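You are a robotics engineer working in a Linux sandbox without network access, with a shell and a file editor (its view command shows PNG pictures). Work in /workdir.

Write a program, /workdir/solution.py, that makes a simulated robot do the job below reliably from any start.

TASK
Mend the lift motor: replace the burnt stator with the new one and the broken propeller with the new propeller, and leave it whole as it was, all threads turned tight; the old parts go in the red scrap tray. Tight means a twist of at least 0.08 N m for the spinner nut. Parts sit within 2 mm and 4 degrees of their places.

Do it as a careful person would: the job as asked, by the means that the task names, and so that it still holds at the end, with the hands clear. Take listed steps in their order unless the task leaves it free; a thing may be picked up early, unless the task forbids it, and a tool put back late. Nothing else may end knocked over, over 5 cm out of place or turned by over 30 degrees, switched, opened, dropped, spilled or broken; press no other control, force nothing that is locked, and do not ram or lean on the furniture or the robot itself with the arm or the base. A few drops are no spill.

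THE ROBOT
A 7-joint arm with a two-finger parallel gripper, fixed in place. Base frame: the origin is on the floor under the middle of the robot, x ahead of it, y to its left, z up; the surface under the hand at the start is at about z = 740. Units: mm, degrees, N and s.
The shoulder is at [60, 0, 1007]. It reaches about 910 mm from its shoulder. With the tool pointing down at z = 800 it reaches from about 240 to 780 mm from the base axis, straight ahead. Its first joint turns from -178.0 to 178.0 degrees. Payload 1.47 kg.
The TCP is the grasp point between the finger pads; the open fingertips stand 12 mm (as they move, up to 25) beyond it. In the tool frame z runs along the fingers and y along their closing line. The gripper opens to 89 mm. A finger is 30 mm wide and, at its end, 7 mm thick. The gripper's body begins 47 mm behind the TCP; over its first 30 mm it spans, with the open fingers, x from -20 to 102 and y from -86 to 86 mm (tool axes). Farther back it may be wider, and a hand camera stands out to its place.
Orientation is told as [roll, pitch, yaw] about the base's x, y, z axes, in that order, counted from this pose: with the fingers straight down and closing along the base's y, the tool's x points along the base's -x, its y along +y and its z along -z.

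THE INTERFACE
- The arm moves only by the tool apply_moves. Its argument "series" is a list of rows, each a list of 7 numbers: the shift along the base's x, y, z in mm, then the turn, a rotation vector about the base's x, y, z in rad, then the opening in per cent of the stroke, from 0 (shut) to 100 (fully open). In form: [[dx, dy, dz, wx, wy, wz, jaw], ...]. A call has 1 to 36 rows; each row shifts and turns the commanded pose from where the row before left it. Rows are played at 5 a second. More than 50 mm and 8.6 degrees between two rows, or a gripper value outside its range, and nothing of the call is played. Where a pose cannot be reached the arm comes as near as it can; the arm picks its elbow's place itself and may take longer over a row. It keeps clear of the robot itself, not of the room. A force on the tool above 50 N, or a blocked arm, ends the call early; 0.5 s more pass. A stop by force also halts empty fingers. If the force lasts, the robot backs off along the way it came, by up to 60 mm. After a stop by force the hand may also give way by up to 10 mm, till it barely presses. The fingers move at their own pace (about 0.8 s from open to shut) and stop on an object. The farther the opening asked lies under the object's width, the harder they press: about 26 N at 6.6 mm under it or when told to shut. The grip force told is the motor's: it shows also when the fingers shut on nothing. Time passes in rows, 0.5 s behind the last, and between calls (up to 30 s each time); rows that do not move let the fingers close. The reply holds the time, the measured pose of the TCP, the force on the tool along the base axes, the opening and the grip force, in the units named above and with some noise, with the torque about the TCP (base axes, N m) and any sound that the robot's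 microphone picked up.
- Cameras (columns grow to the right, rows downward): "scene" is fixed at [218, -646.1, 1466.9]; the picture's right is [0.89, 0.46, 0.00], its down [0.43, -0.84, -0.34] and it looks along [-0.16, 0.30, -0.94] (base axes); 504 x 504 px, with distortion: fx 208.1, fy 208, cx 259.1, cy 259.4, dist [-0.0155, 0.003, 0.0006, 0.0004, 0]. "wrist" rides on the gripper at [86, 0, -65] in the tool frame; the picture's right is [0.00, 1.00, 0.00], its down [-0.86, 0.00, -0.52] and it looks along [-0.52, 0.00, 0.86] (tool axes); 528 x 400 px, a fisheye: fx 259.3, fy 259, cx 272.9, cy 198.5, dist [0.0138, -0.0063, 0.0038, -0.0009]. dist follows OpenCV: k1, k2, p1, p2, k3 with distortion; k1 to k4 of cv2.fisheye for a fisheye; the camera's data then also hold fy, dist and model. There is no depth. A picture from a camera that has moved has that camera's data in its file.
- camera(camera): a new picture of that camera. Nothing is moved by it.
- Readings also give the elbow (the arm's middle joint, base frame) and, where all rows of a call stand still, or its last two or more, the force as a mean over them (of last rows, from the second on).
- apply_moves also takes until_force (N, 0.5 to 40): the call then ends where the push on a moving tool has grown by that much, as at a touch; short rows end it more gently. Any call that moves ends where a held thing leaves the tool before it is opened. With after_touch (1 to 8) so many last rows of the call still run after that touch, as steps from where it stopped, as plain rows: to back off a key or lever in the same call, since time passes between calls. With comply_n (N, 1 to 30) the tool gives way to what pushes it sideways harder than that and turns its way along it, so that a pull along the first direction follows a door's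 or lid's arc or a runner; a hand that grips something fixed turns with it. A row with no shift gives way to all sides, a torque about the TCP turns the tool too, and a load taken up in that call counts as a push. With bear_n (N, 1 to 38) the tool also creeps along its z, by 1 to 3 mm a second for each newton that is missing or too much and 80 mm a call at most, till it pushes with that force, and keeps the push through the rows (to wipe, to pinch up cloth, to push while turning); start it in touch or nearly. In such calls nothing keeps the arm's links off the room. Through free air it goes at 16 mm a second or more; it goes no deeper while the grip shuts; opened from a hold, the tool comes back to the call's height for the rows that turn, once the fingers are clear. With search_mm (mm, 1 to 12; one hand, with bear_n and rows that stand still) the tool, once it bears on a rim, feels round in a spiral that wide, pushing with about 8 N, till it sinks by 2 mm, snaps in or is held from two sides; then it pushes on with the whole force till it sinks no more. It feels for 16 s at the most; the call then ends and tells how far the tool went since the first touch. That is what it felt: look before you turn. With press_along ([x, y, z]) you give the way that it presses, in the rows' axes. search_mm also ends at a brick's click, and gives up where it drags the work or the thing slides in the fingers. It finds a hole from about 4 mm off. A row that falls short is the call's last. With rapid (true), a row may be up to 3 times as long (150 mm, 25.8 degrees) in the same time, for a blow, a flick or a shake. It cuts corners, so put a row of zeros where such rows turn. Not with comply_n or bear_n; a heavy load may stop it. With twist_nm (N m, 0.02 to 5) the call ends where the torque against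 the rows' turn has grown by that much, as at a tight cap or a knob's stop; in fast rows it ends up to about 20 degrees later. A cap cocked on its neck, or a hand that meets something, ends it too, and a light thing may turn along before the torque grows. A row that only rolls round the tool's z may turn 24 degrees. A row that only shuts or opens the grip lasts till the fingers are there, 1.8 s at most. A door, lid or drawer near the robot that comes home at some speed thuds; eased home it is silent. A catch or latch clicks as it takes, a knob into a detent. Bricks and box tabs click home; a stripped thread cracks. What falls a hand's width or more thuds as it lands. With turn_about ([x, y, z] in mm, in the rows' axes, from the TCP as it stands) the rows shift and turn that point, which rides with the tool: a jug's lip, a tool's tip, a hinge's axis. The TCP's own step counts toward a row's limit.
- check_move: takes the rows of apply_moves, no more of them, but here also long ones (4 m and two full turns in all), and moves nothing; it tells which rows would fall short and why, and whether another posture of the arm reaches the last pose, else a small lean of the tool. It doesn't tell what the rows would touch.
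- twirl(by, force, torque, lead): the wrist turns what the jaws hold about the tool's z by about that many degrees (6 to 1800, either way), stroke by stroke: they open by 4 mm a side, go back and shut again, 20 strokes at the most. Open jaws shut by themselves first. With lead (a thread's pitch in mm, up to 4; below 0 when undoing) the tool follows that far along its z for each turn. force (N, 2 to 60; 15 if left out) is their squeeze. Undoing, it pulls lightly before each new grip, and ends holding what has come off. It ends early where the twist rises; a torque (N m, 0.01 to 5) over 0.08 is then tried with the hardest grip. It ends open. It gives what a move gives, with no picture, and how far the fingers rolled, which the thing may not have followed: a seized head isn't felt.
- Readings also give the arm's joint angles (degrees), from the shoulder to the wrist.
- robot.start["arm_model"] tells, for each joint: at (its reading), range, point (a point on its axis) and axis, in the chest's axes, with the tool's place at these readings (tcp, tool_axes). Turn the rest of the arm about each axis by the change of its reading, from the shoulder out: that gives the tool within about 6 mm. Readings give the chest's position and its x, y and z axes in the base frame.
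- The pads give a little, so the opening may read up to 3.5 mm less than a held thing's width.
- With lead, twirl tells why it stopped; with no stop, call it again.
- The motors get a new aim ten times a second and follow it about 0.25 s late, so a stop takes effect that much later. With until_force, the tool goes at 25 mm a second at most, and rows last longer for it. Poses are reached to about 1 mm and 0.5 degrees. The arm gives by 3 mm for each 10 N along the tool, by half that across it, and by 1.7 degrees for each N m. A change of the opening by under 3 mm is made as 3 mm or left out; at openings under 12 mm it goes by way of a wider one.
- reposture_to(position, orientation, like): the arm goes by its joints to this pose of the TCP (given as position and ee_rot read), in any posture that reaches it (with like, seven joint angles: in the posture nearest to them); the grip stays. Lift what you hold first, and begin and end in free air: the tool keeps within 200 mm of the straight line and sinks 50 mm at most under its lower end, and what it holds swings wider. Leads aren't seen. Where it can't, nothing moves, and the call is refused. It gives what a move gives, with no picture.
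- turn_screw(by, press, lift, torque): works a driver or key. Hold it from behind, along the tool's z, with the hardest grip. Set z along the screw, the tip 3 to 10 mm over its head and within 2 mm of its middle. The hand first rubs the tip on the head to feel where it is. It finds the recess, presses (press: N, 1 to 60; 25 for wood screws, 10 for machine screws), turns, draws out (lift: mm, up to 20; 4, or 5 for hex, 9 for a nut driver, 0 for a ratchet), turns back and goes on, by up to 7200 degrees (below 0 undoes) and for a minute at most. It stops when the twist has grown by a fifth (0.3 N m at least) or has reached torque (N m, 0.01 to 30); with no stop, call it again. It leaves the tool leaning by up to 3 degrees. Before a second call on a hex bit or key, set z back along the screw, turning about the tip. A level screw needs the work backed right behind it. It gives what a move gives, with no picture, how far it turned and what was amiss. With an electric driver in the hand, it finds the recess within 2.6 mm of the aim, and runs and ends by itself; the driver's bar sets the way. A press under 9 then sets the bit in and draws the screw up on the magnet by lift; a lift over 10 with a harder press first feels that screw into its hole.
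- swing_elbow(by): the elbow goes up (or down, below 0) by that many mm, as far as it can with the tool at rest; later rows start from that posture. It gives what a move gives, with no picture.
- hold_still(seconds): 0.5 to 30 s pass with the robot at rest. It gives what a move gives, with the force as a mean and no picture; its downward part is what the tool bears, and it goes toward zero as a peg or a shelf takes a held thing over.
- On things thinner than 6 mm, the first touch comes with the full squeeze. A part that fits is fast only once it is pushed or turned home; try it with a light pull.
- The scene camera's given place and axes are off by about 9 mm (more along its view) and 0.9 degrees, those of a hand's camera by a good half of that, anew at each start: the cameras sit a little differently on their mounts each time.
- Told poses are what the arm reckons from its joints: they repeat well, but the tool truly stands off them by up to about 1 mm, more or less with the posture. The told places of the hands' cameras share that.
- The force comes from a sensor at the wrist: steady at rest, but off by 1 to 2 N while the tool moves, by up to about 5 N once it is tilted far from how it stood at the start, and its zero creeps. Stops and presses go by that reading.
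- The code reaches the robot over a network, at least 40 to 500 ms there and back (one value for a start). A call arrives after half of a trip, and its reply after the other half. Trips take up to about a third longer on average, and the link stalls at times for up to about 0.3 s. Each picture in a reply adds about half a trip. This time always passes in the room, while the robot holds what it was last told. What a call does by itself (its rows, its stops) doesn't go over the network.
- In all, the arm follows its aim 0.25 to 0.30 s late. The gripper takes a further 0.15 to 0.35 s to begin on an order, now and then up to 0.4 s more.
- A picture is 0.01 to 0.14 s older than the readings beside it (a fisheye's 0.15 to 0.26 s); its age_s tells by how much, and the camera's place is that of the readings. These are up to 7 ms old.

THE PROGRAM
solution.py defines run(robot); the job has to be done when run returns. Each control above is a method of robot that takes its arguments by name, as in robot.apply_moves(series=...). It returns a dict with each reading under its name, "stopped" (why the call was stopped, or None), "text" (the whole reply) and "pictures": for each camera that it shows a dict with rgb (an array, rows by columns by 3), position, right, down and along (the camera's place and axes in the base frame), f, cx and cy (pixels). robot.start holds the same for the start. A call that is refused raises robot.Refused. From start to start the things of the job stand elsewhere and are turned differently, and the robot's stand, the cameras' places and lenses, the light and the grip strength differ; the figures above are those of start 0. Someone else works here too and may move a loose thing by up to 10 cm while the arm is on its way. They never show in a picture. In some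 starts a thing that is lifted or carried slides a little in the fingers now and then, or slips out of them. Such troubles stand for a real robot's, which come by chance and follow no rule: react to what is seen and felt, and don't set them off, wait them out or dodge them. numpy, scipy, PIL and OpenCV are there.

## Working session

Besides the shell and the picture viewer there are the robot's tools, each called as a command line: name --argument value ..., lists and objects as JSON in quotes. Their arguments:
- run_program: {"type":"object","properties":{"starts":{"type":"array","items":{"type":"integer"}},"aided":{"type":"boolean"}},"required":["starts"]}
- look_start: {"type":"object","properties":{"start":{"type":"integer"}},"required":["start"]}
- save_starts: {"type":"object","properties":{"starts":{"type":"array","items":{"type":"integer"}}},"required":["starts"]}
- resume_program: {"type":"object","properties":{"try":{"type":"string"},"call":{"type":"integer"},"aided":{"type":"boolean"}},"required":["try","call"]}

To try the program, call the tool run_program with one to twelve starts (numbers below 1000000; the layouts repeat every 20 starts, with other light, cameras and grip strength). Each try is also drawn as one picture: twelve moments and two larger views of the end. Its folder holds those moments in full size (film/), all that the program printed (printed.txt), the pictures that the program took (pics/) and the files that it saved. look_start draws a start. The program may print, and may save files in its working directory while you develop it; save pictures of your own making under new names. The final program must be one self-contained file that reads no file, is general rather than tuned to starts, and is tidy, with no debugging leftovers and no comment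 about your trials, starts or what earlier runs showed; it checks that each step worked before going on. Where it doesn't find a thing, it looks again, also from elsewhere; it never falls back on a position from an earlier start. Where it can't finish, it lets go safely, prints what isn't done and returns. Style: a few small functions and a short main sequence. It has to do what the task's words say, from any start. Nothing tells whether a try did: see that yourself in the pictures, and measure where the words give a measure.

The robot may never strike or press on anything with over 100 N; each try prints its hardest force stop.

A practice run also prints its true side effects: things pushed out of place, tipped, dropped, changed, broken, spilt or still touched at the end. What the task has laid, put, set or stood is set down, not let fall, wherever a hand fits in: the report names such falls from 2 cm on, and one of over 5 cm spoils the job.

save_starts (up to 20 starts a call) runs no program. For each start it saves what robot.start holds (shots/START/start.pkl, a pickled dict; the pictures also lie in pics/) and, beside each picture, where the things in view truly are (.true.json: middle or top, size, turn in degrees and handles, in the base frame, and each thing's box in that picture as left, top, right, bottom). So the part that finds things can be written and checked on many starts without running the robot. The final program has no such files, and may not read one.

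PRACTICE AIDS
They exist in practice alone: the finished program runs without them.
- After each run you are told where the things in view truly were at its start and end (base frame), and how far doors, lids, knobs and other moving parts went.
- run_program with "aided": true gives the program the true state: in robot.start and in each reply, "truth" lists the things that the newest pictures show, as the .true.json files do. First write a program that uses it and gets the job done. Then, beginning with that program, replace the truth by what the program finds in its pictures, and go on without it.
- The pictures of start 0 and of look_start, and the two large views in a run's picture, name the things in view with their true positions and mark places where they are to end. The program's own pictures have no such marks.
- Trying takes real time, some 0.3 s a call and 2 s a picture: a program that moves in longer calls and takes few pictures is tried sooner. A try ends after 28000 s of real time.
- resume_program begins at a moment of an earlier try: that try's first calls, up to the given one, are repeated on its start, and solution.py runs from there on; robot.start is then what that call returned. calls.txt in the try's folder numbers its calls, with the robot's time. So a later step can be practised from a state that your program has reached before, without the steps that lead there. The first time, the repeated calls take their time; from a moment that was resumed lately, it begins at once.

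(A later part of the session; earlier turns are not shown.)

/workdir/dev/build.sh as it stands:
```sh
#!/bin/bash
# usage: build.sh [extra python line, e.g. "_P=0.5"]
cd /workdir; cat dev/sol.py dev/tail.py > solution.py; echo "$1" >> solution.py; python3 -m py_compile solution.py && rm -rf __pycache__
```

run_program --starts '[100,101,102,103,104,105,106,107,108,109]' --aided true

```text
start 100: the program ran to its end; ended at 522 s after 228 calls; force stops 0; side effects: none; picture: runs/032_start100/film.png
truly, at the start (base frame, mm): new stator middle [469.0, -579.0, 756.0], turned -46.0 degrees; new propeller middle [539.0, -433.0, 766.0], turned 135.0 degrees; propeller collar middle [365.0, -542.0, 816.0], turned -135.0 degrees; motor bell middle [365.0, -542.0, 802.0], turned -135.0 degrees; spinner nut middle [365.0, -542.0, 833.0], turned -135.0 degrees; burnt stator middle [365.0, -542.0, 785.0], turned -135.0 degrees; broken propeller middle [375.0, -530.0, 806.0], turned -127.0 degrees; lift scrap top [243.0, -714.0, 753.0], turned -135.0 degrees; motor test block middle [365.0, -542.0, 771.0], turned -135.0 degrees; blue project board middle [390.0, -567.0, 756.0], turned -135.0 degrees
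truly, at the end (base frame, mm): new stator middle [366.0, -542.0, 785.0], turned -46.0 degrees; new propeller middle [366.0, -543.0, 806.0], turned -127.0 degrees; propeller collar middle [366.0, -543.0, 816.0], turned -134.0 degrees; motor bell middle [366.0, -543.0, 802.0], turned -136.0 degrees; spinner nut middle [366.0, -543.0, 833.0], turned 98.0 degrees; burnt stator middle [188.0, -692.0, 760.0], turned -135.0 degrees; broken propeller middle [260.0, -708.0, 758.0], turned 134.0 degrees; lift scrap top [243.0, -714.0, 753.0], turned -135.0 degrees; motor test block middle [366.0, -543.0, 771.0], turned -135.0 degrees; blue project board middle [390.0, -567.0, 756.0], turned -135.0 degrees; red scrap tray middle [243.0, -714.0, 761.0], turned -135.0 degrees; lift motor leaflet middle [587.0, -751.0, 873.0], turned -134.0 degrees
The motor is mended.

start 101: the program ran to its end; ended at 549 s after 229 calls; force stops 0; side effects: none; picture: runs/032_start101/film.png
truly, at the start (base frame, mm): new stator middle [444.0, -176.0, 747.0], turned 34.0 degrees; new propeller middle [645.0, -256.0, 766.0], turned 135.0 degrees; propeller collar middle [472.0, -366.0, 816.0], turned -135.0 degrees; motor bell middle [472.0, -366.0, 802.0], turned -135.0 degrees; spinner nut middle [472.0, -366.0, 833.0], turned -135.0 degrees; burnt stator middle [472.0, -366.0, 785.0], turned -135.0 degrees; broken propeller middle [481.0, -354.0, 806.0], turned -127.0 degrees; lift scrap top [349.0, -537.0, 753.0], turned -135.0 degrees; landing pad middle [172.0, -687.0, 764.0], its own corners [[174.0, -696.0, 741.0], [182.0, -571.0, 750.0], [201.0, -642.0, 830.0], [165.0, -840.0, 741.0]], 19% lying open; red scrap tray middle [349.0, -537.0, 761.0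], turned -135.0 degrees
truly, at the end (base frame, mm): new stator middle [471.0, -365.0, 785.0], turned 44.0 degrees; new propeller middle [471.0, -365.0, 806.0], turned -127.0 degrees; propeller collar middle [471.0, -366.0, 816.0], turned -136.0 degrees; motor bell middle [472.0, -366.0, 802.0], turned -134.0 degrees; spinner nut middle [472.0, -366.0, 833.0], turned 100.0 degrees; burnt stator middle [293.0, -513.0, 760.0], turned -135.0 degrees; broken propeller middle [365.0, -530.0, 758.0], turned 134.0 degrees; lift scrap top [349.0, -537.0, 753.0], turned -135.0 degrees; motor test block middle [472.0, -366.0, 771.0], turned -135.0 degrees; blue project board middle [496.0, -390.0, 756.0], turned -135.0 degrees; red scrap tray middle [349.0, -537.0, 761.0], turned -135.0 degrees; lift motor leaflet middle [661.0, -584.0, 873.0], turned -136.0 degrees
The motor is mended.

start 102: the program ran to its end; ended at 634 s after 258 calls; force stops 0; side effects: none; picture: runs/032_start102/film.png
truly, at the start (base frame, mm): new stator middle [415.0, -418.0, 753.0], turned -131.0 degrees; new propeller middle [609.0, -433.0, 766.0], turned 135.0 degrees; propeller collar middle [436.0, -542.0, 816.0], turned -135.0 degrees; motor bell middle [436.0, -542.0, 802.0], turned -135.0 degrees; spinner nut middle [436.0, -542.0, 833.0], turned -135.0 degrees; burnt stator middle [436.0, -542.0, 785.0], turned -135.0 degrees; broken propeller middle [445.0, -530.0, 806.0], turned -127.0 degrees; lift scrap top [314.0, -714.0, 753.0], turned -135.0 degrees; motor test block middle [436.0, -542.0, 771.0], turned -135.0 degrees; blue project board middle [461.0, -567.0, 756.0], turned -135.0 degrees; red scrap tray middle [314.0, -714.0, 761.0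], turned -135.0 degrees
truly, at the end (base frame, mm): new stator middle [436.0, -543.0, 785.0], turned -45.0 degrees; new propeller middle [437.0, -542.0, 806.0], turned -127.0 degrees; propeller collar middle [436.0, -543.0, 816.0], turned -135.0 degrees; motor bell middle [436.0, -543.0, 802.0], turned -135.0 degrees; spinner nut middle [436.0, -543.0, 833.0], turned 103.0 degrees; burnt stator middle [257.0, -688.0, 760.0], turned -135.0 degrees; broken propeller middle [329.0, -706.0, 758.0], turned 133.0 degrees; lift scrap top [314.0, -714.0, 753.0], turned -135.0 degrees; motor test block middle [436.0, -543.0, 771.0], turned -135.0 degrees; blue project board middle [461.0, -567.0, 756.0], turned -135.0 degrees; red scrap tray middle [314.0, -714.0, 761.0], turned -135.0 degrees; lift motor leaflet middle [637.0, -764.0, 873.0], turned -128.0 degrees
The motor is mended.

start 103: the program ran to its end; ended at 597 s after 249 calls; force stops 0; side effects: none; picture: runs/032_start103/film.png
truly, at the start (base frame, mm): new stator middle [668.0, -381.0, 754.0], turned -16.0 degrees; new propeller middle [574.0, -398.0, 766.0], turned 135.0 degrees; propeller collar middle [401.0, -507.0, 816.0], turned -135.0 degrees; motor bell middle [401.0, -507.0, 802.0], turned -135.0 degrees; spinner nut middle [401.0, -507.0, 833.0], turned -135.0 degrees; burnt stator middle [401.0, -507.0, 785.0], turned -135.0 degrees; broken propeller middle [410.0, -495.0, 806.0], turned -127.0 degrees; lift scrap top [278.0, -679.0, 753.0], turned -135.0 degrees
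truly, at the end (base frame, mm): new stator middle [401.0, -507.0, 785.0], turned 164.0 degrees; new propeller middle [401.0, -507.0, 806.0], turned -127.0 degrees; propeller collar middle [400.0, -507.0, 816.0], turned -135.0 degrees; motor bell middle [401.0, -507.0, 802.0], turned -136.0 degrees; spinner nut middle [401.0, -507.0, 833.0], turned 101.0 degrees; burnt stator middle [222.0, -656.0, 760.0], turned -135.0 degrees; broken propeller middle [293.0, -673.0, 758.0], turned 135.0 degrees; lift scrap top [278.0, -679.0, 753.0], turned -135.0 degrees; motor test block middle [401.0, -507.0, 771.0], turned -135.0 degrees; blue project board middle [426.0, -532.0, 756.0], turned -135.0 degrees; red scrap tray middle [278.0, -679.0, 761.0], turned -135.0 degrees; lift motor leaflet middle [608.0, -716.0, 873.0], turned -139.0 degrees
The motor is mended.

start 104: the program ran to its end; ended at 689 s after 311 calls; force stops 1, the hardest at 50 N; side effects: none; picture: runs/032_start104/film.png
truly, at the start (base frame, mm): new stator middle [702.0, 112.0, 756.0], turned -50.0 degrees; new propeller middle [637.0, 175.0, 766.0], turned -180.0 degrees; propeller collar middle [592.0, -25.0, 816.0], turned -90.0 degrees; motor bell middle [592.0, -25.0, 802.0], turned -90.0 degrees; spinner nut middle [592.0, -25.0, 833.0], turned -90.0 degrees; burnt stator middle [592.0, -25.0, 785.0], turned -90.0 degrees; broken propeller middle [590.0, -10.0, 806.0], turned -82.0 degrees; lift scrap top [627.0, -233.0, 753.0], turned -90.0 degrees; motor test block middle [592.0, -25.0, 771.0], turned -90.0 degrees; blue project board middle [627.0, -25.0, 756.0], turned -90.0 degrees
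truly, at the end (base frame, mm): new stator middle [592.0, -25.0, 785.0], turned 179.0 degrees; new propeller middle [592.0, -25.0, 806.0], turned 98.0 degrees; propeller collar middle [592.0, -25.0, 816.0], turned -94.0 degrees; motor bell middle [592.0, -25.0, 802.0], turned -89.0 degrees; spinner nut middle [592.0, -25.0, 833.0], turned 154.0 degrees; burnt stator middle [572.0, -256.0, 760.0], turned -90.0 degrees; broken propeller middle [635.0, -217.0, 758.0], turned 180.0 degrees; lift scrap top [627.0, -233.0, 753.0], turned -90.0 degrees; motor test block middle [592.0, -25.0, 771.0], turned -90.0 degrees; blue project board middle [627.0, -25.0, 756.0], turned -90.0 degrees; red scrap tray middle [627.0, -233.0, 761.0], turned -90.0 degrees; lift motor leaflet middle [895.0, -42.0, 873.0], turned -94.0 degrees
stopped in row 9: the held thing left the tool; the commanded pose is 
stopped in row 3: the held thing left the tool; the commanded pose is 
stopped in row 7: the held thing left the tool; the commanded pose is 
stopped in row 3: the held thing left the tool; the commanded pose is 
The motor is mended.

start 105: the program ran to its end; ended at 483 s after 229 calls; force stops 0; side effects: none; picture: runs/032_start105/film.png
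truly, at the start (base frame, mm): new stator middle [408.0, -334.0, 747.0], turned -80.0 degrees; new propeller middle [645.0, -398.0, 766.0], turned 135.0 degrees; motor bell middle [472.0, -507.0, 802.0], turned -135.0 degrees; spinner nut middle [472.0, -507.0, 833.0], turned -135.0 degrees; broken propeller middle [481.0, -495.0, 806.0], turned -127.0 degrees; lift scrap top [349.0, -679.0, 753.0], turned -135.0 degrees; red scrap tray middle [349.0, -679.0, 761.0], turned -135.0 degrees
truly, at the end (base frame, mm): new stator middle [472.0, -507.0, 785.0], turned -77.0 degrees; new propeller middle [472.0, -507.0, 806.0], turned -128.0 degrees; propeller collar middle [471.0, -507.0, 816.0], turned -135.0 degrees; motor bell middle [472.0, -507.0, 802.0], turned -137.0 degrees; spinner nut middle [472.0, -507.0, 833.0], turned 91.0 degrees; burnt stator middle [294.0, -659.0, 760.0], turned -133.0 degrees; broken propeller middle [367.0, -673.0, 758.0], turned 136.0 degrees; lift scrap top [349.0, -679.0, 753.0], turned -135.0 degrees; motor test block middle [472.0, -507.0, 771.0], turned -135.0 degrees; blue project board middle [496.0, -532.0, 756.0], turned -135.0 degrees; red scrap tray middle [349.0, -679.0, 761.0], turned -135.0 degrees; lift motor leaflet middle [680.0, -704.0, 873.0], turned -135.0 degrees
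The motor is mended.

start 106: the program ran to its end; ended at 492 s after 229 calls; force stops 0; side effects: none; picture: runs/032_start106/film.png
truly, at the start (base frame, mm): new stator middle [611.0, -386.0, 756.0], turned -90.0 degrees; new propeller middle [609.0, -291.0, 766.0], turned 135.0 degrees; propeller collar middle [436.0, -401.0, 816.0], turned -135.0 degrees; motor bell middle [436.0, -401.0, 802.0], turned -135.0 degrees; spinner nut middle [436.0, -401.0, 833.0], turned -135.0 degrees; broken propeller middle [445.0, -389.0, 806.0], turned -127.0 degrees; lift scrap top [314.0, -573.0, 753.0], turned -135.0 degrees; red scrap tray middle [314.0, -573.0, 761.0], turned -135.0 degrees; motor test block middle [436.0, -401.0, 771.0], turned -135.0 degrees; blue project board middle [461.0, -426.0, 756.0], turned -135.0 degrees; landing pad middle [137.0, -722.0, 764.0], its own corners [[139.0, -732.0, 741.0], [147.0, -606.0, 750.0], [165.0, -677.0, 830.0], [130.0, -875.0, 741.0]], 19% lying open
truly, at the end (base frame, mm): new stator middle [436.0, -401.0, 785.0], turned -105.0 degrees; new propeller middle [436.0, -401.0, 806.0], turned -127.0 degrees; propeller collar middle [436.0, -401.0, 816.0], turned -135.0 degrees; motor bell middle [436.0, -401.0, 802.0], turned -135.0 degrees; spinner nut middle [436.0, -401.0, 833.0], turned 107.0 degrees; burnt stator middle [258.0, -550.0, 760.0], turned -137.0 degrees; broken propeller middle [331.0, -568.0, 758.0], turned 134.0 degrees; lift scrap top [314.0, -573.0, 753.0], turned -135.0 degrees; motor test block middle [436.0, -401.0, 771.0], turned -135.0 degrees; blue project board middle [461.0, -426.0, 756.0], turned -135.0 degrees; red scrap tray middle [314.0, -573.0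, 761.0], turned -135.0 degrees; lift motor leaflet middle [656.0, -599.0, 873.0], turned -137.0 degrees
truly, parts that move: card spares box inner wall turns from 90 (shut) to 0 (open) degrees: 0 at the start, 0 to 0 on the way, 0 at the end
The motor is mended.

start 107: the program ran to its end; ended at 533 s after 221 calls; force stops 0; side effects: none; picture: runs/032_start107/film.png
truly, at the start (base frame, mm): new stator middle [646.0, -316.0, 756.0], turned -31.0 degrees; new propeller middle [574.0, -327.0, 766.0], turned 135.0 degrees; motor bell middle [401.0, -436.0, 802.0], turned -135.0 degrees; spinner nut middle [401.0, -436.0, 833.0], turned -135.0 degrees; broken propeller middle [410.0, -424.0, 806.0], turned -127.0 degrees; lift scrap top [278.0, -608.0, 753.0], turned -135.0 degrees; motor test block middle [401.0, -436.0, 771.0], turned -135.0 degrees; red scrap tray middle [278.0, -608.0, 761.0], turned -135.0 degrees; blue project board middle [426.0, -461.0, 756.0], turned -135.0 degrees
truly, at the end (base frame, mm): new stator middle [400.0, -437.0, 785.0], turned 134.0 degrees; new propeller middle [401.0, -436.0, 806.0], turned -124.0 degrees; propeller collar middle [401.0, -437.0, 816.0], turned -135.0 degrees; motor bell middle [401.0, -436.0, 802.0], turned -135.0 degrees; spinner nut middle [401.0, -436.0, 833.0], turned 106.0 degrees; burnt stator middle [222.0, -585.0, 760.0], turned -135.0 degrees; broken propeller middle [295.0, -601.0, 758.0], turned 134.0 degrees; lift scrap top [278.0, -608.0, 753.0], turned -135.0 degrees; motor test block middle [401.0, -436.0, 771.0], turned -135.0 degrees; blue project board middle [426.0, -461.0, 756.0], turned -135.0 degrees; red scrap tray middle [278.0, -608.0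, 761.0], turned -135.0 degrees; lift motor leaflet middle [597.0, -654.0, 873.0], turned -134.0 degrees
The motor is mended.

start 108: the program ran to its end; ended at 487 s after 231 calls; force stops 0; side effects: none; picture: runs/032_start108/film.png
truly, at the start (base frame, mm): new stator middle [503.0, -347.0, 756.0], turned -9.0 degrees; new propeller middle [716.0, -327.0, 766.0], turned 135.0 degrees; propeller collar middle [542.0, -436.0, 816.0], turned -135.0 degrees; motor bell middle [542.0, -436.0, 802.0], turned -135.0 degrees; spinner nut middle [542.0, -436.0, 833.0], turned -135.0 degrees; burnt stator middle [542.0, -436.0, 785.0], turned -135.0 degrees; broken propeller middle [551.0, -424.0, 806.0], turned -127.0 degrees; lift scrap top [420.0, -608.0, 753.0], turned -135.0 degrees; landing pad middle [243.0, -757.0, 764.0], its own corners [[245.0, -767.0, 741.0], [253.0, -642.0, 750.0], [271.0, -712.0, 830.0], [236.0, -911.0, 741.0]], 19% lying open
truly, at the end (base frame, mm): new stator middle [542.0, -436.0, 785.0], turned -16.0 degrees; new propeller middle [543.0, -436.0, 806.0], turned -127.0 degrees; propeller collar middle [542.0, -436.0, 816.0], turned -134.0 degrees; motor bell middle [542.0, -437.0, 802.0], turned -137.0 degrees; spinner nut middle [542.0, -437.0, 833.0], turned 100.0 degrees; burnt stator middle [365.0, -587.0, 760.0], turned -135.0 degrees; broken propeller middle [437.0, -603.0, 758.0], turned 134.0 degrees; lift scrap top [420.0, -608.0, 753.0], turned -135.0 degrees; motor test block middle [542.0, -437.0, 771.0], turned -135.0 degrees; blue project board middle [567.0, -461.0, 756.0], turned -135.0 degrees; red scrap tray middle [420.0, -608.0, 761.0], turned -135.0 degrees; lift motor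 leaflet middle [747.0, -650.0, 873.0], turned -138.0 degrees
The motor is mended.

start 109: the program ran to its end; ended at 546 s after 248 calls; force stops 0; side effects: none; picture: runs/032_start109/film.png
truly, at the start (base frame, mm): new stator middle [573.0, -430.0, 756.0], turned 70.0 degrees; new propeller middle [609.0, -291.0, 766.0], turned 135.0 degrees; propeller collar middle [436.0, -401.0, 816.0], turned -135.0 degrees; motor bell middle [436.0, -401.0, 802.0], turned -135.0 degrees; spinner nut middle [436.0, -401.0, 833.0], turned -135.0 degrees; burnt stator middle [436.0, -401.0, 785.0], turned -135.0 degrees; broken propeller middle [445.0, -389.0, 806.0], turned -127.0 degrees; lift scrap top [314.0, -573.0, 753.0], turned -135.0 degrees
truly, at the end (base frame, mm): new stator middle [436.0, -401.0, 785.0], turned 75.0 degrees; new propeller middle [436.0, -402.0, 806.0], turned -128.0 degrees; propeller collar middle [436.0, -401.0, 816.0], turned -122.0 degrees; motor bell middle [436.0, -401.0, 802.0], turned -15.0 degrees; spinner nut middle [436.0, -401.0, 833.0], turned 110.0 degrees; burnt stator middle [259.0, -552.0, 760.0], turned -135.0 degrees; broken propeller middle [331.0, -568.0, 758.0], turned 135.0 degrees; lift scrap top [314.0, -573.0, 753.0], turned -135.0 degrees; motor test block middle [436.0, -401.0, 771.0], turned -135.0 degrees; blue project board middle [461.0, -426.0, 756.0], turned -135.0 degrees; red scrap tray middle [314.0, -573.0, 761.0], turned -135.0 degrees; lift motor leaflet middle [630.0, -615.0, 873.0], turned -130.0 degrees
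stopped in row 9: the held thing left the tool; the commanded pose is 
The motor is mended.
```

```bash
cd /workdir; grep -nE "PRINT|= locate|> nudge|= best_grasp|FAILED|above 50|50 N" runs/032_start104/log.txt | cut -c1-200 | sed 's/  */ /g'; grep -n "row [0-9]*:" runs/032_start104/log.txt | grep -v "changed by as much" | cut -c1-220 | sed 's/  */ /g'
```

```text
136: = locate new stator [702.1 112.1 749. ] mid [702.1 112.1 756. ] tilt [0. 0.] head -5.5 TRUE [702.0, 112.0, 756.0] foot 749.0 yaw -50.0 tilt 0
138: = best_grasp new stator uv [110.2 137.2] room 8.0 shift 0 yaw -90 z 750.5
150:PRINT Setback: stopped in row 9: the held thing left the tool; the commanded pose is now the measured one
170: = locate new stator [639.7 39.5 759.5] mid [641.2 42.8 765.5] tilt [12.7 29. ] head -6.6 TRUE [642.0, 44.0, 766.0] foot 745.0 yaw -46.0 tilt 36
172: = best_grasp new stator uv [50.7 71.3] room 2.9 shift 7 yaw 54 z 760.8
199: = locate new stator [327. -25.7 740. ] mid [327. -25.7 747. ] tilt [0. 0.] head -0.3 TRUE [327.0, -26.0, 747.0] foot 740.0 yaw 165.0 tilt 0
201: = best_grasp new stator uv [-265. -0.6] room 8.0 shift 0 yaw -90 z 741.5
209:PRINT Setback: stopped in row 3: the held thing left the tool; the commanded pose is now the measured one
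232: = locate new stator [326.1 -26.3 740. ] mid [326.1 -26.3 747. ] tilt [0. 0.] head 3.3 TRUE [326.0, -26.0, 747.0] foot 740.0 yaw 169.0 tilt 0
234: = best_grasp new stator uv [-265.8 -1.1] room 8.0 shift 0 yaw -90 z 741.5
267: = locate bell [434.7 -15.5 740. ] mid [434.7 -15.5 766. ] tilt [0. 0.] head 0.0 TRUE [435.0, -15.0, 766.0] foot 740.0 yaw -90.0 tilt 0
269: = best_grasp bell uv [-157.3 9.6] room 8.0 shift 0 yaw -90 z 746.0
305: = locate new propeller [637.2 175.1 761. ] mid [637.2 175.1 766.5] tilt [0. 0.] head 0.0 TRUE [637.0, 175.0, 766.0] foot 761.0 yaw -180.0 tilt 0
307: = best_grasp new propeller uv [ 45.2 200.2] room 8.0 shift 0 yaw -180 z 762.8
317:PRINT Setback: stopped in row 7: the held thing left the tool; the commanded pose is now the measured one
337: = locate new propeller [626.5 132.8 749. ] mid [626.5 132.8 754.5] tilt [0. 0.] head -157.2 TRUE [627.0, 133.0, 754.0] foot 749.0 yaw -157.0 tilt 0
339: = best_grasp new propeller uv [ 34.1 156.7] room -0.1 shift 0 yaw -157 z 750.8
346:PRINT Setback: stopped in row 3: the held thing left the tool; the commanded pose is now the measured one
366: = locate new propeller [626.9 134.6 749. ] mid [626.9 134.6 754.5] tilt [0. 0.] head 23.6 TRUE [627.0, 134.0, 754.0] foot 749.0 yaw -156.0 tilt 0
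368: = best_grasp new propeller uv [ 34.5 158.4] room -1.5 shift 0 yaw 24 z 750.8
403: = locate collar [434.8 -88.7 740. ] mid [434.8 -88.7 744. ] tilt [0. 0.] head 0.0 TRUE [435.0, -89.0, 744.0] foot 740.0 yaw -90.0 tilt 0
405: = best_grasp collar uv [-157.6 -64.8] room 8.0 shift 0 yaw -90 z 741.8
439: = locate spinner nut [ 435.3 -155.4 740. ] mid [ 435.3 -155.4 752.5] tilt [0. 0.] head 0.0 TRUE [435.0, -155.0, 752.0] foot 740.0 yaw 98.0 tilt 0
441: = best_grasp spinner nut uv [-157.1 -131.5] room 8.0 shift 0 yaw -90 z 742.0
488:PRINT The motor is mended.
149: 108 t245 app 14 [626.4 18.6 835.2] [ 0. 0. -96.4] F [-0.1 0. 0.2] Tz 0.0 gap 28.4 j 20 -12 -74 row 9: the held thing left the tool
150:PRINT Setback: stopped in row 9: the held thing left the tool; the commanded pose is now the measured one
208: 142 t322 app 3 [326.5 -25.6 807.1] [ 0.2 0.1 -90. ] F [-0.4 -0.1 0. ] Tz -0.01 gap 28.9 j -14 -10 -89 row 3: the held thing left the tool
209:PRINT Setback: stopped in row 3: the held thing left the tool; the commanded pose is now the measured one
291: 189 t414 app 8 bear_=23 [595.6 -24.9 852.5] [ 0.8 0.1 -90.1] F [-3.9 0.4 15.6] Tz 0.0 gap 0.0 j -9 4 -96 row 7: the force on the tool passed its limit at heard: snap
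316: 203 t448 app 19 [621.2 103.6 827.1] [ 0. 0.3 -144.7] F [-0.1 0. 0.4] Tz -0.01 gap 0.0 j -18 12 -33 row 7: the held thing left the tool
317:PRINT Setback: stopped in row 7: the held thing left the tool; the commanded pose is now the measured one
345: 218 t481 app 3 [626.7 132.6 820.7] [ -0.3 0.1 -157.3] F [-0.3 -0.2 0.2] Tz -0.01 gap 0.0 j -16 11 -17 row 3: the held thing left the tool
346:PRINT Setback: stopped in row 3: the held thing left the tool; the commanded pose is now the measured one
386: 242 t543 app 5 bear_=8 searc=4 [592.8 -24.8 828.1] [ 0.3 0. -81.8] F [-1.6 -1. 4.4] Tz -0.01 gap 21.9 j -11 6 -105 row 5: it sank and bears again, or is held from t
480: 305 t680 app 15 twist=0.1 [592.4 -23. 847.3] [ 0. -0.1 -87.6] F [-0.3 1. -0.7] Tz -0.14 gap 20.0 j 0 0 -95 row 4: the torque grew by the amount asked
483: 308 t686 app 31 twist=0.2 [592. -23.9 846.1] [ 0. 0.2 -48.9] F [-0.6 0.2 -0.7] Tz -0.07 gap 19.7 j 7 -3 -132 row 7: the torque grew by the amount asked
```

```bash
cd /workdir; grep -nE "= present new prop|= find_motor" runs/032_start10*/log.txt | cut -c1-220 | sed 's/  */ /g'; n=$(grep -n "= present new prop" runs/032_start107/log.txt | cut -d: -f1); sed -n "$n,$((n+12))p" runs/032_start107/log.txt | cut -c1-200| sed 's/  */ /g'
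```

```text
runs/032_start100/log.txt:27: = find_motor [ 365.5 -542. 820. ] -46.0 mount [ 6.1 -0.7 -9.8] [-0.2 -0.3 -0.1] gain [101.8 98.7 99.4] blade 52.5
runs/032_start100/log.txt:233: = present new propeller foot [ 366.2 -541.6 848.7] head 232.5 want 52.5 TRUE [366.0, -542.0, 855.0] foot 849.0 yaw -127.0 tilt 0
runs/032_start101/log.txt:26: = find_motor [ 470.8 -365.8 820. ] -46.0 mount [-5.6 2.3 2.7] [ 0.7 -0.1 -0.1] gain [ 98. 98.5 103.5] blade 52.5
runs/032_start101/log.txt:232: = present new propeller foot [ 470.8 -365.9 848.7] head 232.0 want 52.5 TRUE [471.0, -365.0, 854.0] foot 849.0 yaw -128.0 tilt 0
runs/032_start102/log.txt:26: = find_motor [ 436.3 -542.4 820. ] -46.0 mount [ 2.8 -1.1 -5.8] [-0.2 0.1 -0.1] gain [100.1 98.9 101. ] blade 53.0
runs/032_start102/log.txt:275: = present new propeller foot [ 436.3 -542.2 848.3] head 233.0 want 53.0 TRUE [436.0, -542.0, 854.0] foot 848.0 yaw -127.0 tilt 0
runs/032_start103/log.txt:26: = find_motor [ 400.6 -506.9 820. ] -45.0 mount [-3. -0.1 20.6] [0.2 0.1 0.1] gain [106.2 97.7 96.1] blade 53.5
runs/032_start103/log.txt:272: = present new propeller foot [ 400.2 -507. 849.4] head 233.5 want 53.5 TRUE [401.0, -506.0, 855.0] foot 849.0 yaw -127.0 tilt 0
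runs/032_start104/log.txt:25: = find_motor [592. -25.1 820. ] 0.0 mount [-2.2 0.8 -9.4] [-0. 0.1 -0.1] gain [102.2 99.5 98.2] blade 98.0
runs/032_start104/log.txt:382: = present new propeller foot [591.6 -24.5 848.6] head 278.0 want 98.0 TRUE [591.0, -24.0, 854.0] foot 848.0 yaw 98.0 tilt 1
runs/032_start105/log.txt:25: = find_motor [ 471.8 -506.9 820. ] -47.0 mount [ 2. 3. -10.2] [ 0. -0.6 -0.2] gain [ 96.6 101.3 102.1] blade 52.5
runs/032_start105/log.txt:225: = present new propeller foot [ 472.3 -507.6 850.5] head 233.0 want 52.5 TRUE [472.0, -507.0, 856.0] foot 850.0 yaw -127.0 tilt 0
runs/032_start106/log.txt:26: = find_motor [ 436.1 -400.7 820. ] -44.0 mount [-2. 7.8 -0.4] [ 0.8 0.3 -0.5] gain [ 99.9 98.7 101.4] blade 53.0
runs/032_start106/log.txt:231: = present new propeller foot [ 436.2 -400.5 848.4] head 233.5 want 53.0 TRUE [436.0, -400.0, 854.0] foot 848.0 yaw -127.0 tilt 0
runs/032_start107/log.txt:26: = find_motor [ 400.6 -436.2 820. ] -46.0 mount [-1.9 -1.6 -1.4] [-0. 0.6 -0.5] gain [ 97.8 99. 103.2] blade 53.0
runs/032_start107/log.txt:222: = present new propeller foot [ 400.1 -436.8 848.1] head 233.0 want 53.0 TRUE [401.0, -436.0, 854.0] foot 848.0 yaw -127.0 tilt 0
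runs/032_start108/log.txt:26: = find_motor [ 541.8 -436.5 820. ] -46.0 mount [ 5.2 -0.7 2.3] [ 0.1 0.1 -0. ] gain [ 97.2 98.7 104.1] blade 53.0
runs/032_start108/log.txt:230: = present new propeller foot [ 541.4 -436.2 848.6] head 233.0 want 53.0 TRUE [542.0, -436.0, 854.0] foot 848.0 yaw -127.0 tilt 1
runs/032_start109/log.txt:26: = find_motor [ 435.5 -402. 820. ] -46.0 mount [ 5.7 2.2 -2.9] [0. 0.2 0.2] gain [102.7 100.2 97.1] blade 52.5
runs/032_start109/log.txt:272: = present new propeller foot [ 435.7 -401.2 848. ] head 233.0 want 52.5 TRUE [437.0, -400.0, 854.0] foot 848.0 yaw -127.0 tilt 0
 = present new propeller foot [ 400.1 -436.8 848.1] head 233.0 want 53.0 TRUE [401.0, -436.0, 854.0] foot 848.0 yaw -127.0 tilt 0
 147 t368 app 2 [ 400.9 -435.3 859.3] [ -0.2 -0.1 -127.1] F [0.2 0.3 0.8] Tz 0.01 gap 22.1 j -3 1 -106 
 148 t369 app 1 [ 401.7 -436.2 859.7] [ -0.2 -0.1 -127.2] F [0. 0.5 0.6] Tz 0.01 gap 22.1 j -3 1 -106 
 149 t370 app 1 [ 400. -436.3 859.6] [ -0.2 -0.1 -127.2] F [0.1 0.4 0.5] Tz 0.0 gap 22.1 j -3 1 -106 
 150 t371 app 1 [ 401.7 -436.1 859.4] [ -0.2 -0.1 -127.2] F [0.1 0.4 0.5] Tz -0.01 gap 22.1 j -3 1 -106 
 151 t375 app 14 until=4 [ 399.8 -436.7 829.3] [ 0.2 0.3 -127.2] F [ 2.3 -2.5 -0.9] Tz 0.01 gap 22.1 j -3 2 -106 row 14: the force on the tool changed by as much 
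 152 t377 app 4 [ 400.1 -436.3 858. ] [ 0.2 0.3 -127.2] F [0.2 0.5 0.6] Tz 0.0 gap 36.0 j -3 2 -106 
 153 camera TRUE [401.0, -436.0, 806.0] foot 801.0 yaw -124.0 tilt 0
 = pinpoint new propeller 0.62 [ 400.9 -435.6 812. ] on 801 tilt [0. 0.] off 0.7
> fit collar
> locate collar
 154 t379 app 7 [ 244.1 -368.7 915. ] [ 0. 0.1 -135.6] F [-0.4 0.5 0.7] Tz 0.0 gap 60.1 j -9 -1 -107 
 155 camera TRUE [245.0, -369.0, 744.0] foot 740.0 yaw -134.0 tilt 0
```

```bash
cd /workdir; grep -h "passed its limit" runs/0[23]*/log.txt | cut -c1-220 | sed 's/  */ /g'; echo; grep -h "bear_=\(23\|30\|37\)" runs/02[1-8]*/log.txt runs/03[12]*/log.txt | sed 's/  */ /g' | awk '{k=$5; s=($0 ~ /snap/); n[k" "s]++} END {for (i in n) print i, n[i]}'; grep -h -B1 "bear_=23" runs/032*/log.txt | sed 's/  */ /g' | cut -c1-150 | head -30
```

```text
 136 t275 app 8 bear_=23 [595.3 -25.1 852.8] [ 0.6 -0.2 -90. ] F [-3.7 1. 15.9] Tz 0.01 gap 0.0 j 18 -9 -87 row 7: the force on the tool passed its limit at heard: snap
 189 t414 app 8 bear_=23 [595.6 -24.9 852.5] [ 0.8 0.1 -90.1] F [-3.9 0.4 15.6] Tz 0.0 gap 0.0 j -9 4 -96 row 7: the force on the tool passed its limit at heard: snap

bear_=37 0 27
bear_=23 0 29
bear_=23 1 37
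bear_=30 0 28
bear_=30 1 1
 141 t322 app 10 until=3.0 [ 365.2 -542.2 852.9] [ 0.1 0. -135.7] F [-0.7 0.4 1. ] Tz 0.01 gap 0.0 j 3 -2 -104 row 10: the force on the tool changed b
 142 t325 app 8 bear_=23 [ 365.8 -542.4 851.4] [ 1.1 -0.6 -136.2] F [-2.3 3.5 17.6] Tz 0.02 gap 0.0 j 2 -2 -103 heard: snap
--
 139 t338 app 10 until=3.0 [ 470.7 -365.9 853.1] [ 0. -0.1 -136.2] F [0.1 0.4 0.4] Tz 0.0 gap 0.0 j -2 1 -86 row 10: the force on the tool changed by 
 140 t341 app 8 bear_=23 [ 471. -366.6 851.7] [ 1.2 0.3 -136.1] F [-2.5 2.5 18. ] Tz -0.01 gap 0.0 j -2 1 -87 heard: snap
--
 162 t412 app 10 until=3.0 [ 436.5 -542.7 853.8] [ 0. 0. -135.9] F [0.6 0.1 1.7] Tz 0.01 gap 0.0 j 1 -1 -99 row 10: the force on the tool changed by a
 163 t415 app 8 bear_=23 [ 437.1 -542.7 852.1] [ 1. -0.2 -136.3] F [-0.9 2.6 17.4] Tz 0.01 gap 0.0 j 1 -1 -98 heard: snap
--
 163 t400 app 11 until=3.0 [ 400.2 -507.3 853.5] [ 0.1 0. -134.9] F [-0.3 -0.2 0.9] Tz 0.01 gap 0.0 j 0 0 -101 row 11: the force on the tool changed b
 164 t402 app 8 bear_=23 [ 400.3 -507.5 852.1] [ 0.9 -0.2 -134.9] F [-1.8 2.6 17.8] Tz 0.03 gap 0.0 j 0 0 -101 heard: snap
--
 188 t412 app 10 until=3.0 [592.9 -24.7 853.6] [ -0.1 0.1 -90.2] F [-0.4 -0.1 0.8] Tz -0.01 gap 0.0 j -10 4 -96 row 10: the force on the tool changed 
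 189 t414 app 8 bear_=23 [595.6 -24.9 852.5] [ 0.8 0.1 -90.1] F [-3.9 0.4 15.6] Tz 0.0 gap 0.0 j -9 4 -96 row 7: the force on the tool passed its limi
--
 136 t287 app 10 until=3.0 [ 472.1 -507. 853.4] [ -0.1 -0.1 -137.1] F [-0.1 -0.4 0.4] Tz 0.0 gap 0.0 j 7 -5 -91 row 10: the force on the tool changed 
 137 t289 app 8 bear_=23 [ 472.3 -507.4 852. ] [ 1.3 -0.1 -137.1] F [-2.3 2.4 17.3] Tz -0.01 gap 0.0 j 7 -6 -91 heard: snap
--
 139 t302 app 11 until=3.0 [ 436. -401.2 853. ] [ 0.2 0. -133.8] F [0. 0.1 0.9] Tz 0.0 gap 0.0 j 2 -1 -92 row 11: the force on the tool changed by as 
 140 t304 app 8 bear_=23 [ 436.7 -401.9 851.1] [ 0.9 0.1 -133.8] F [-2.3 2.6 18.2] Tz 0.0 gap 0.0 j 2 -1 -93 heard: snap
--
 131 t323 app 10 until=3.0 [ 401.6 -437.2 853.1] [ 0.1 -0.2 -136. ] F [0.2 0.5 1.5] Tz 0.01 gap 0.0 j -5 2 -98 row 10: the force on the tool changed b
 132 t326 app 8 bear_=23 [ 401.5 -437.6 851.9] [ 0.6 0. -136. ] F [-1.8 2.9 18.4] Tz 0.01 gap 0.0 j -5 3 -98 heard: snap
--
 141 t299 app 10 until=3.0 [ 542.6 -437.1 853.3] [ -0.1 0. -135.9] F [0. 0.2 1.2] Tz 0.0 gap 0.0 j 6 -4 -84 row 10: the force on the tool changed by a
 142 t301 app 8 bear_=23 [ 543.2 -437.6 852. ] [ 1.1 0.1 -135.9] F [-2.8 2.6 17.8] Tz -0.01 gap 0.0 j 6 -4 -84 heard: snap
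--
 160 t352 app 10 until=3.0 [ 435.6 -402.3 852.9] [ -0.4 0.1 -136.1] F [0.2 0.8 0.5] Tz 0.0 gap 0.0 j -1 1 -91 row 10: the force on the tool changed by
 161 t354 app 8 bear_=23 [ 436.3 -402.5 851.5] [ 0.7 0.1 -136.1] F [-1.7 2.9 18.1] Tz 0.01 gap 0.0 j -1 1 -91 heard: snap
```

```bash
cd /workdir; dev/build.sh "_P=0.6; _SEED=11; _TIMES=1; _ONLY=('spinner nut','collar','bell','burnt stator','new stator')"
```

```text
(no output)
```

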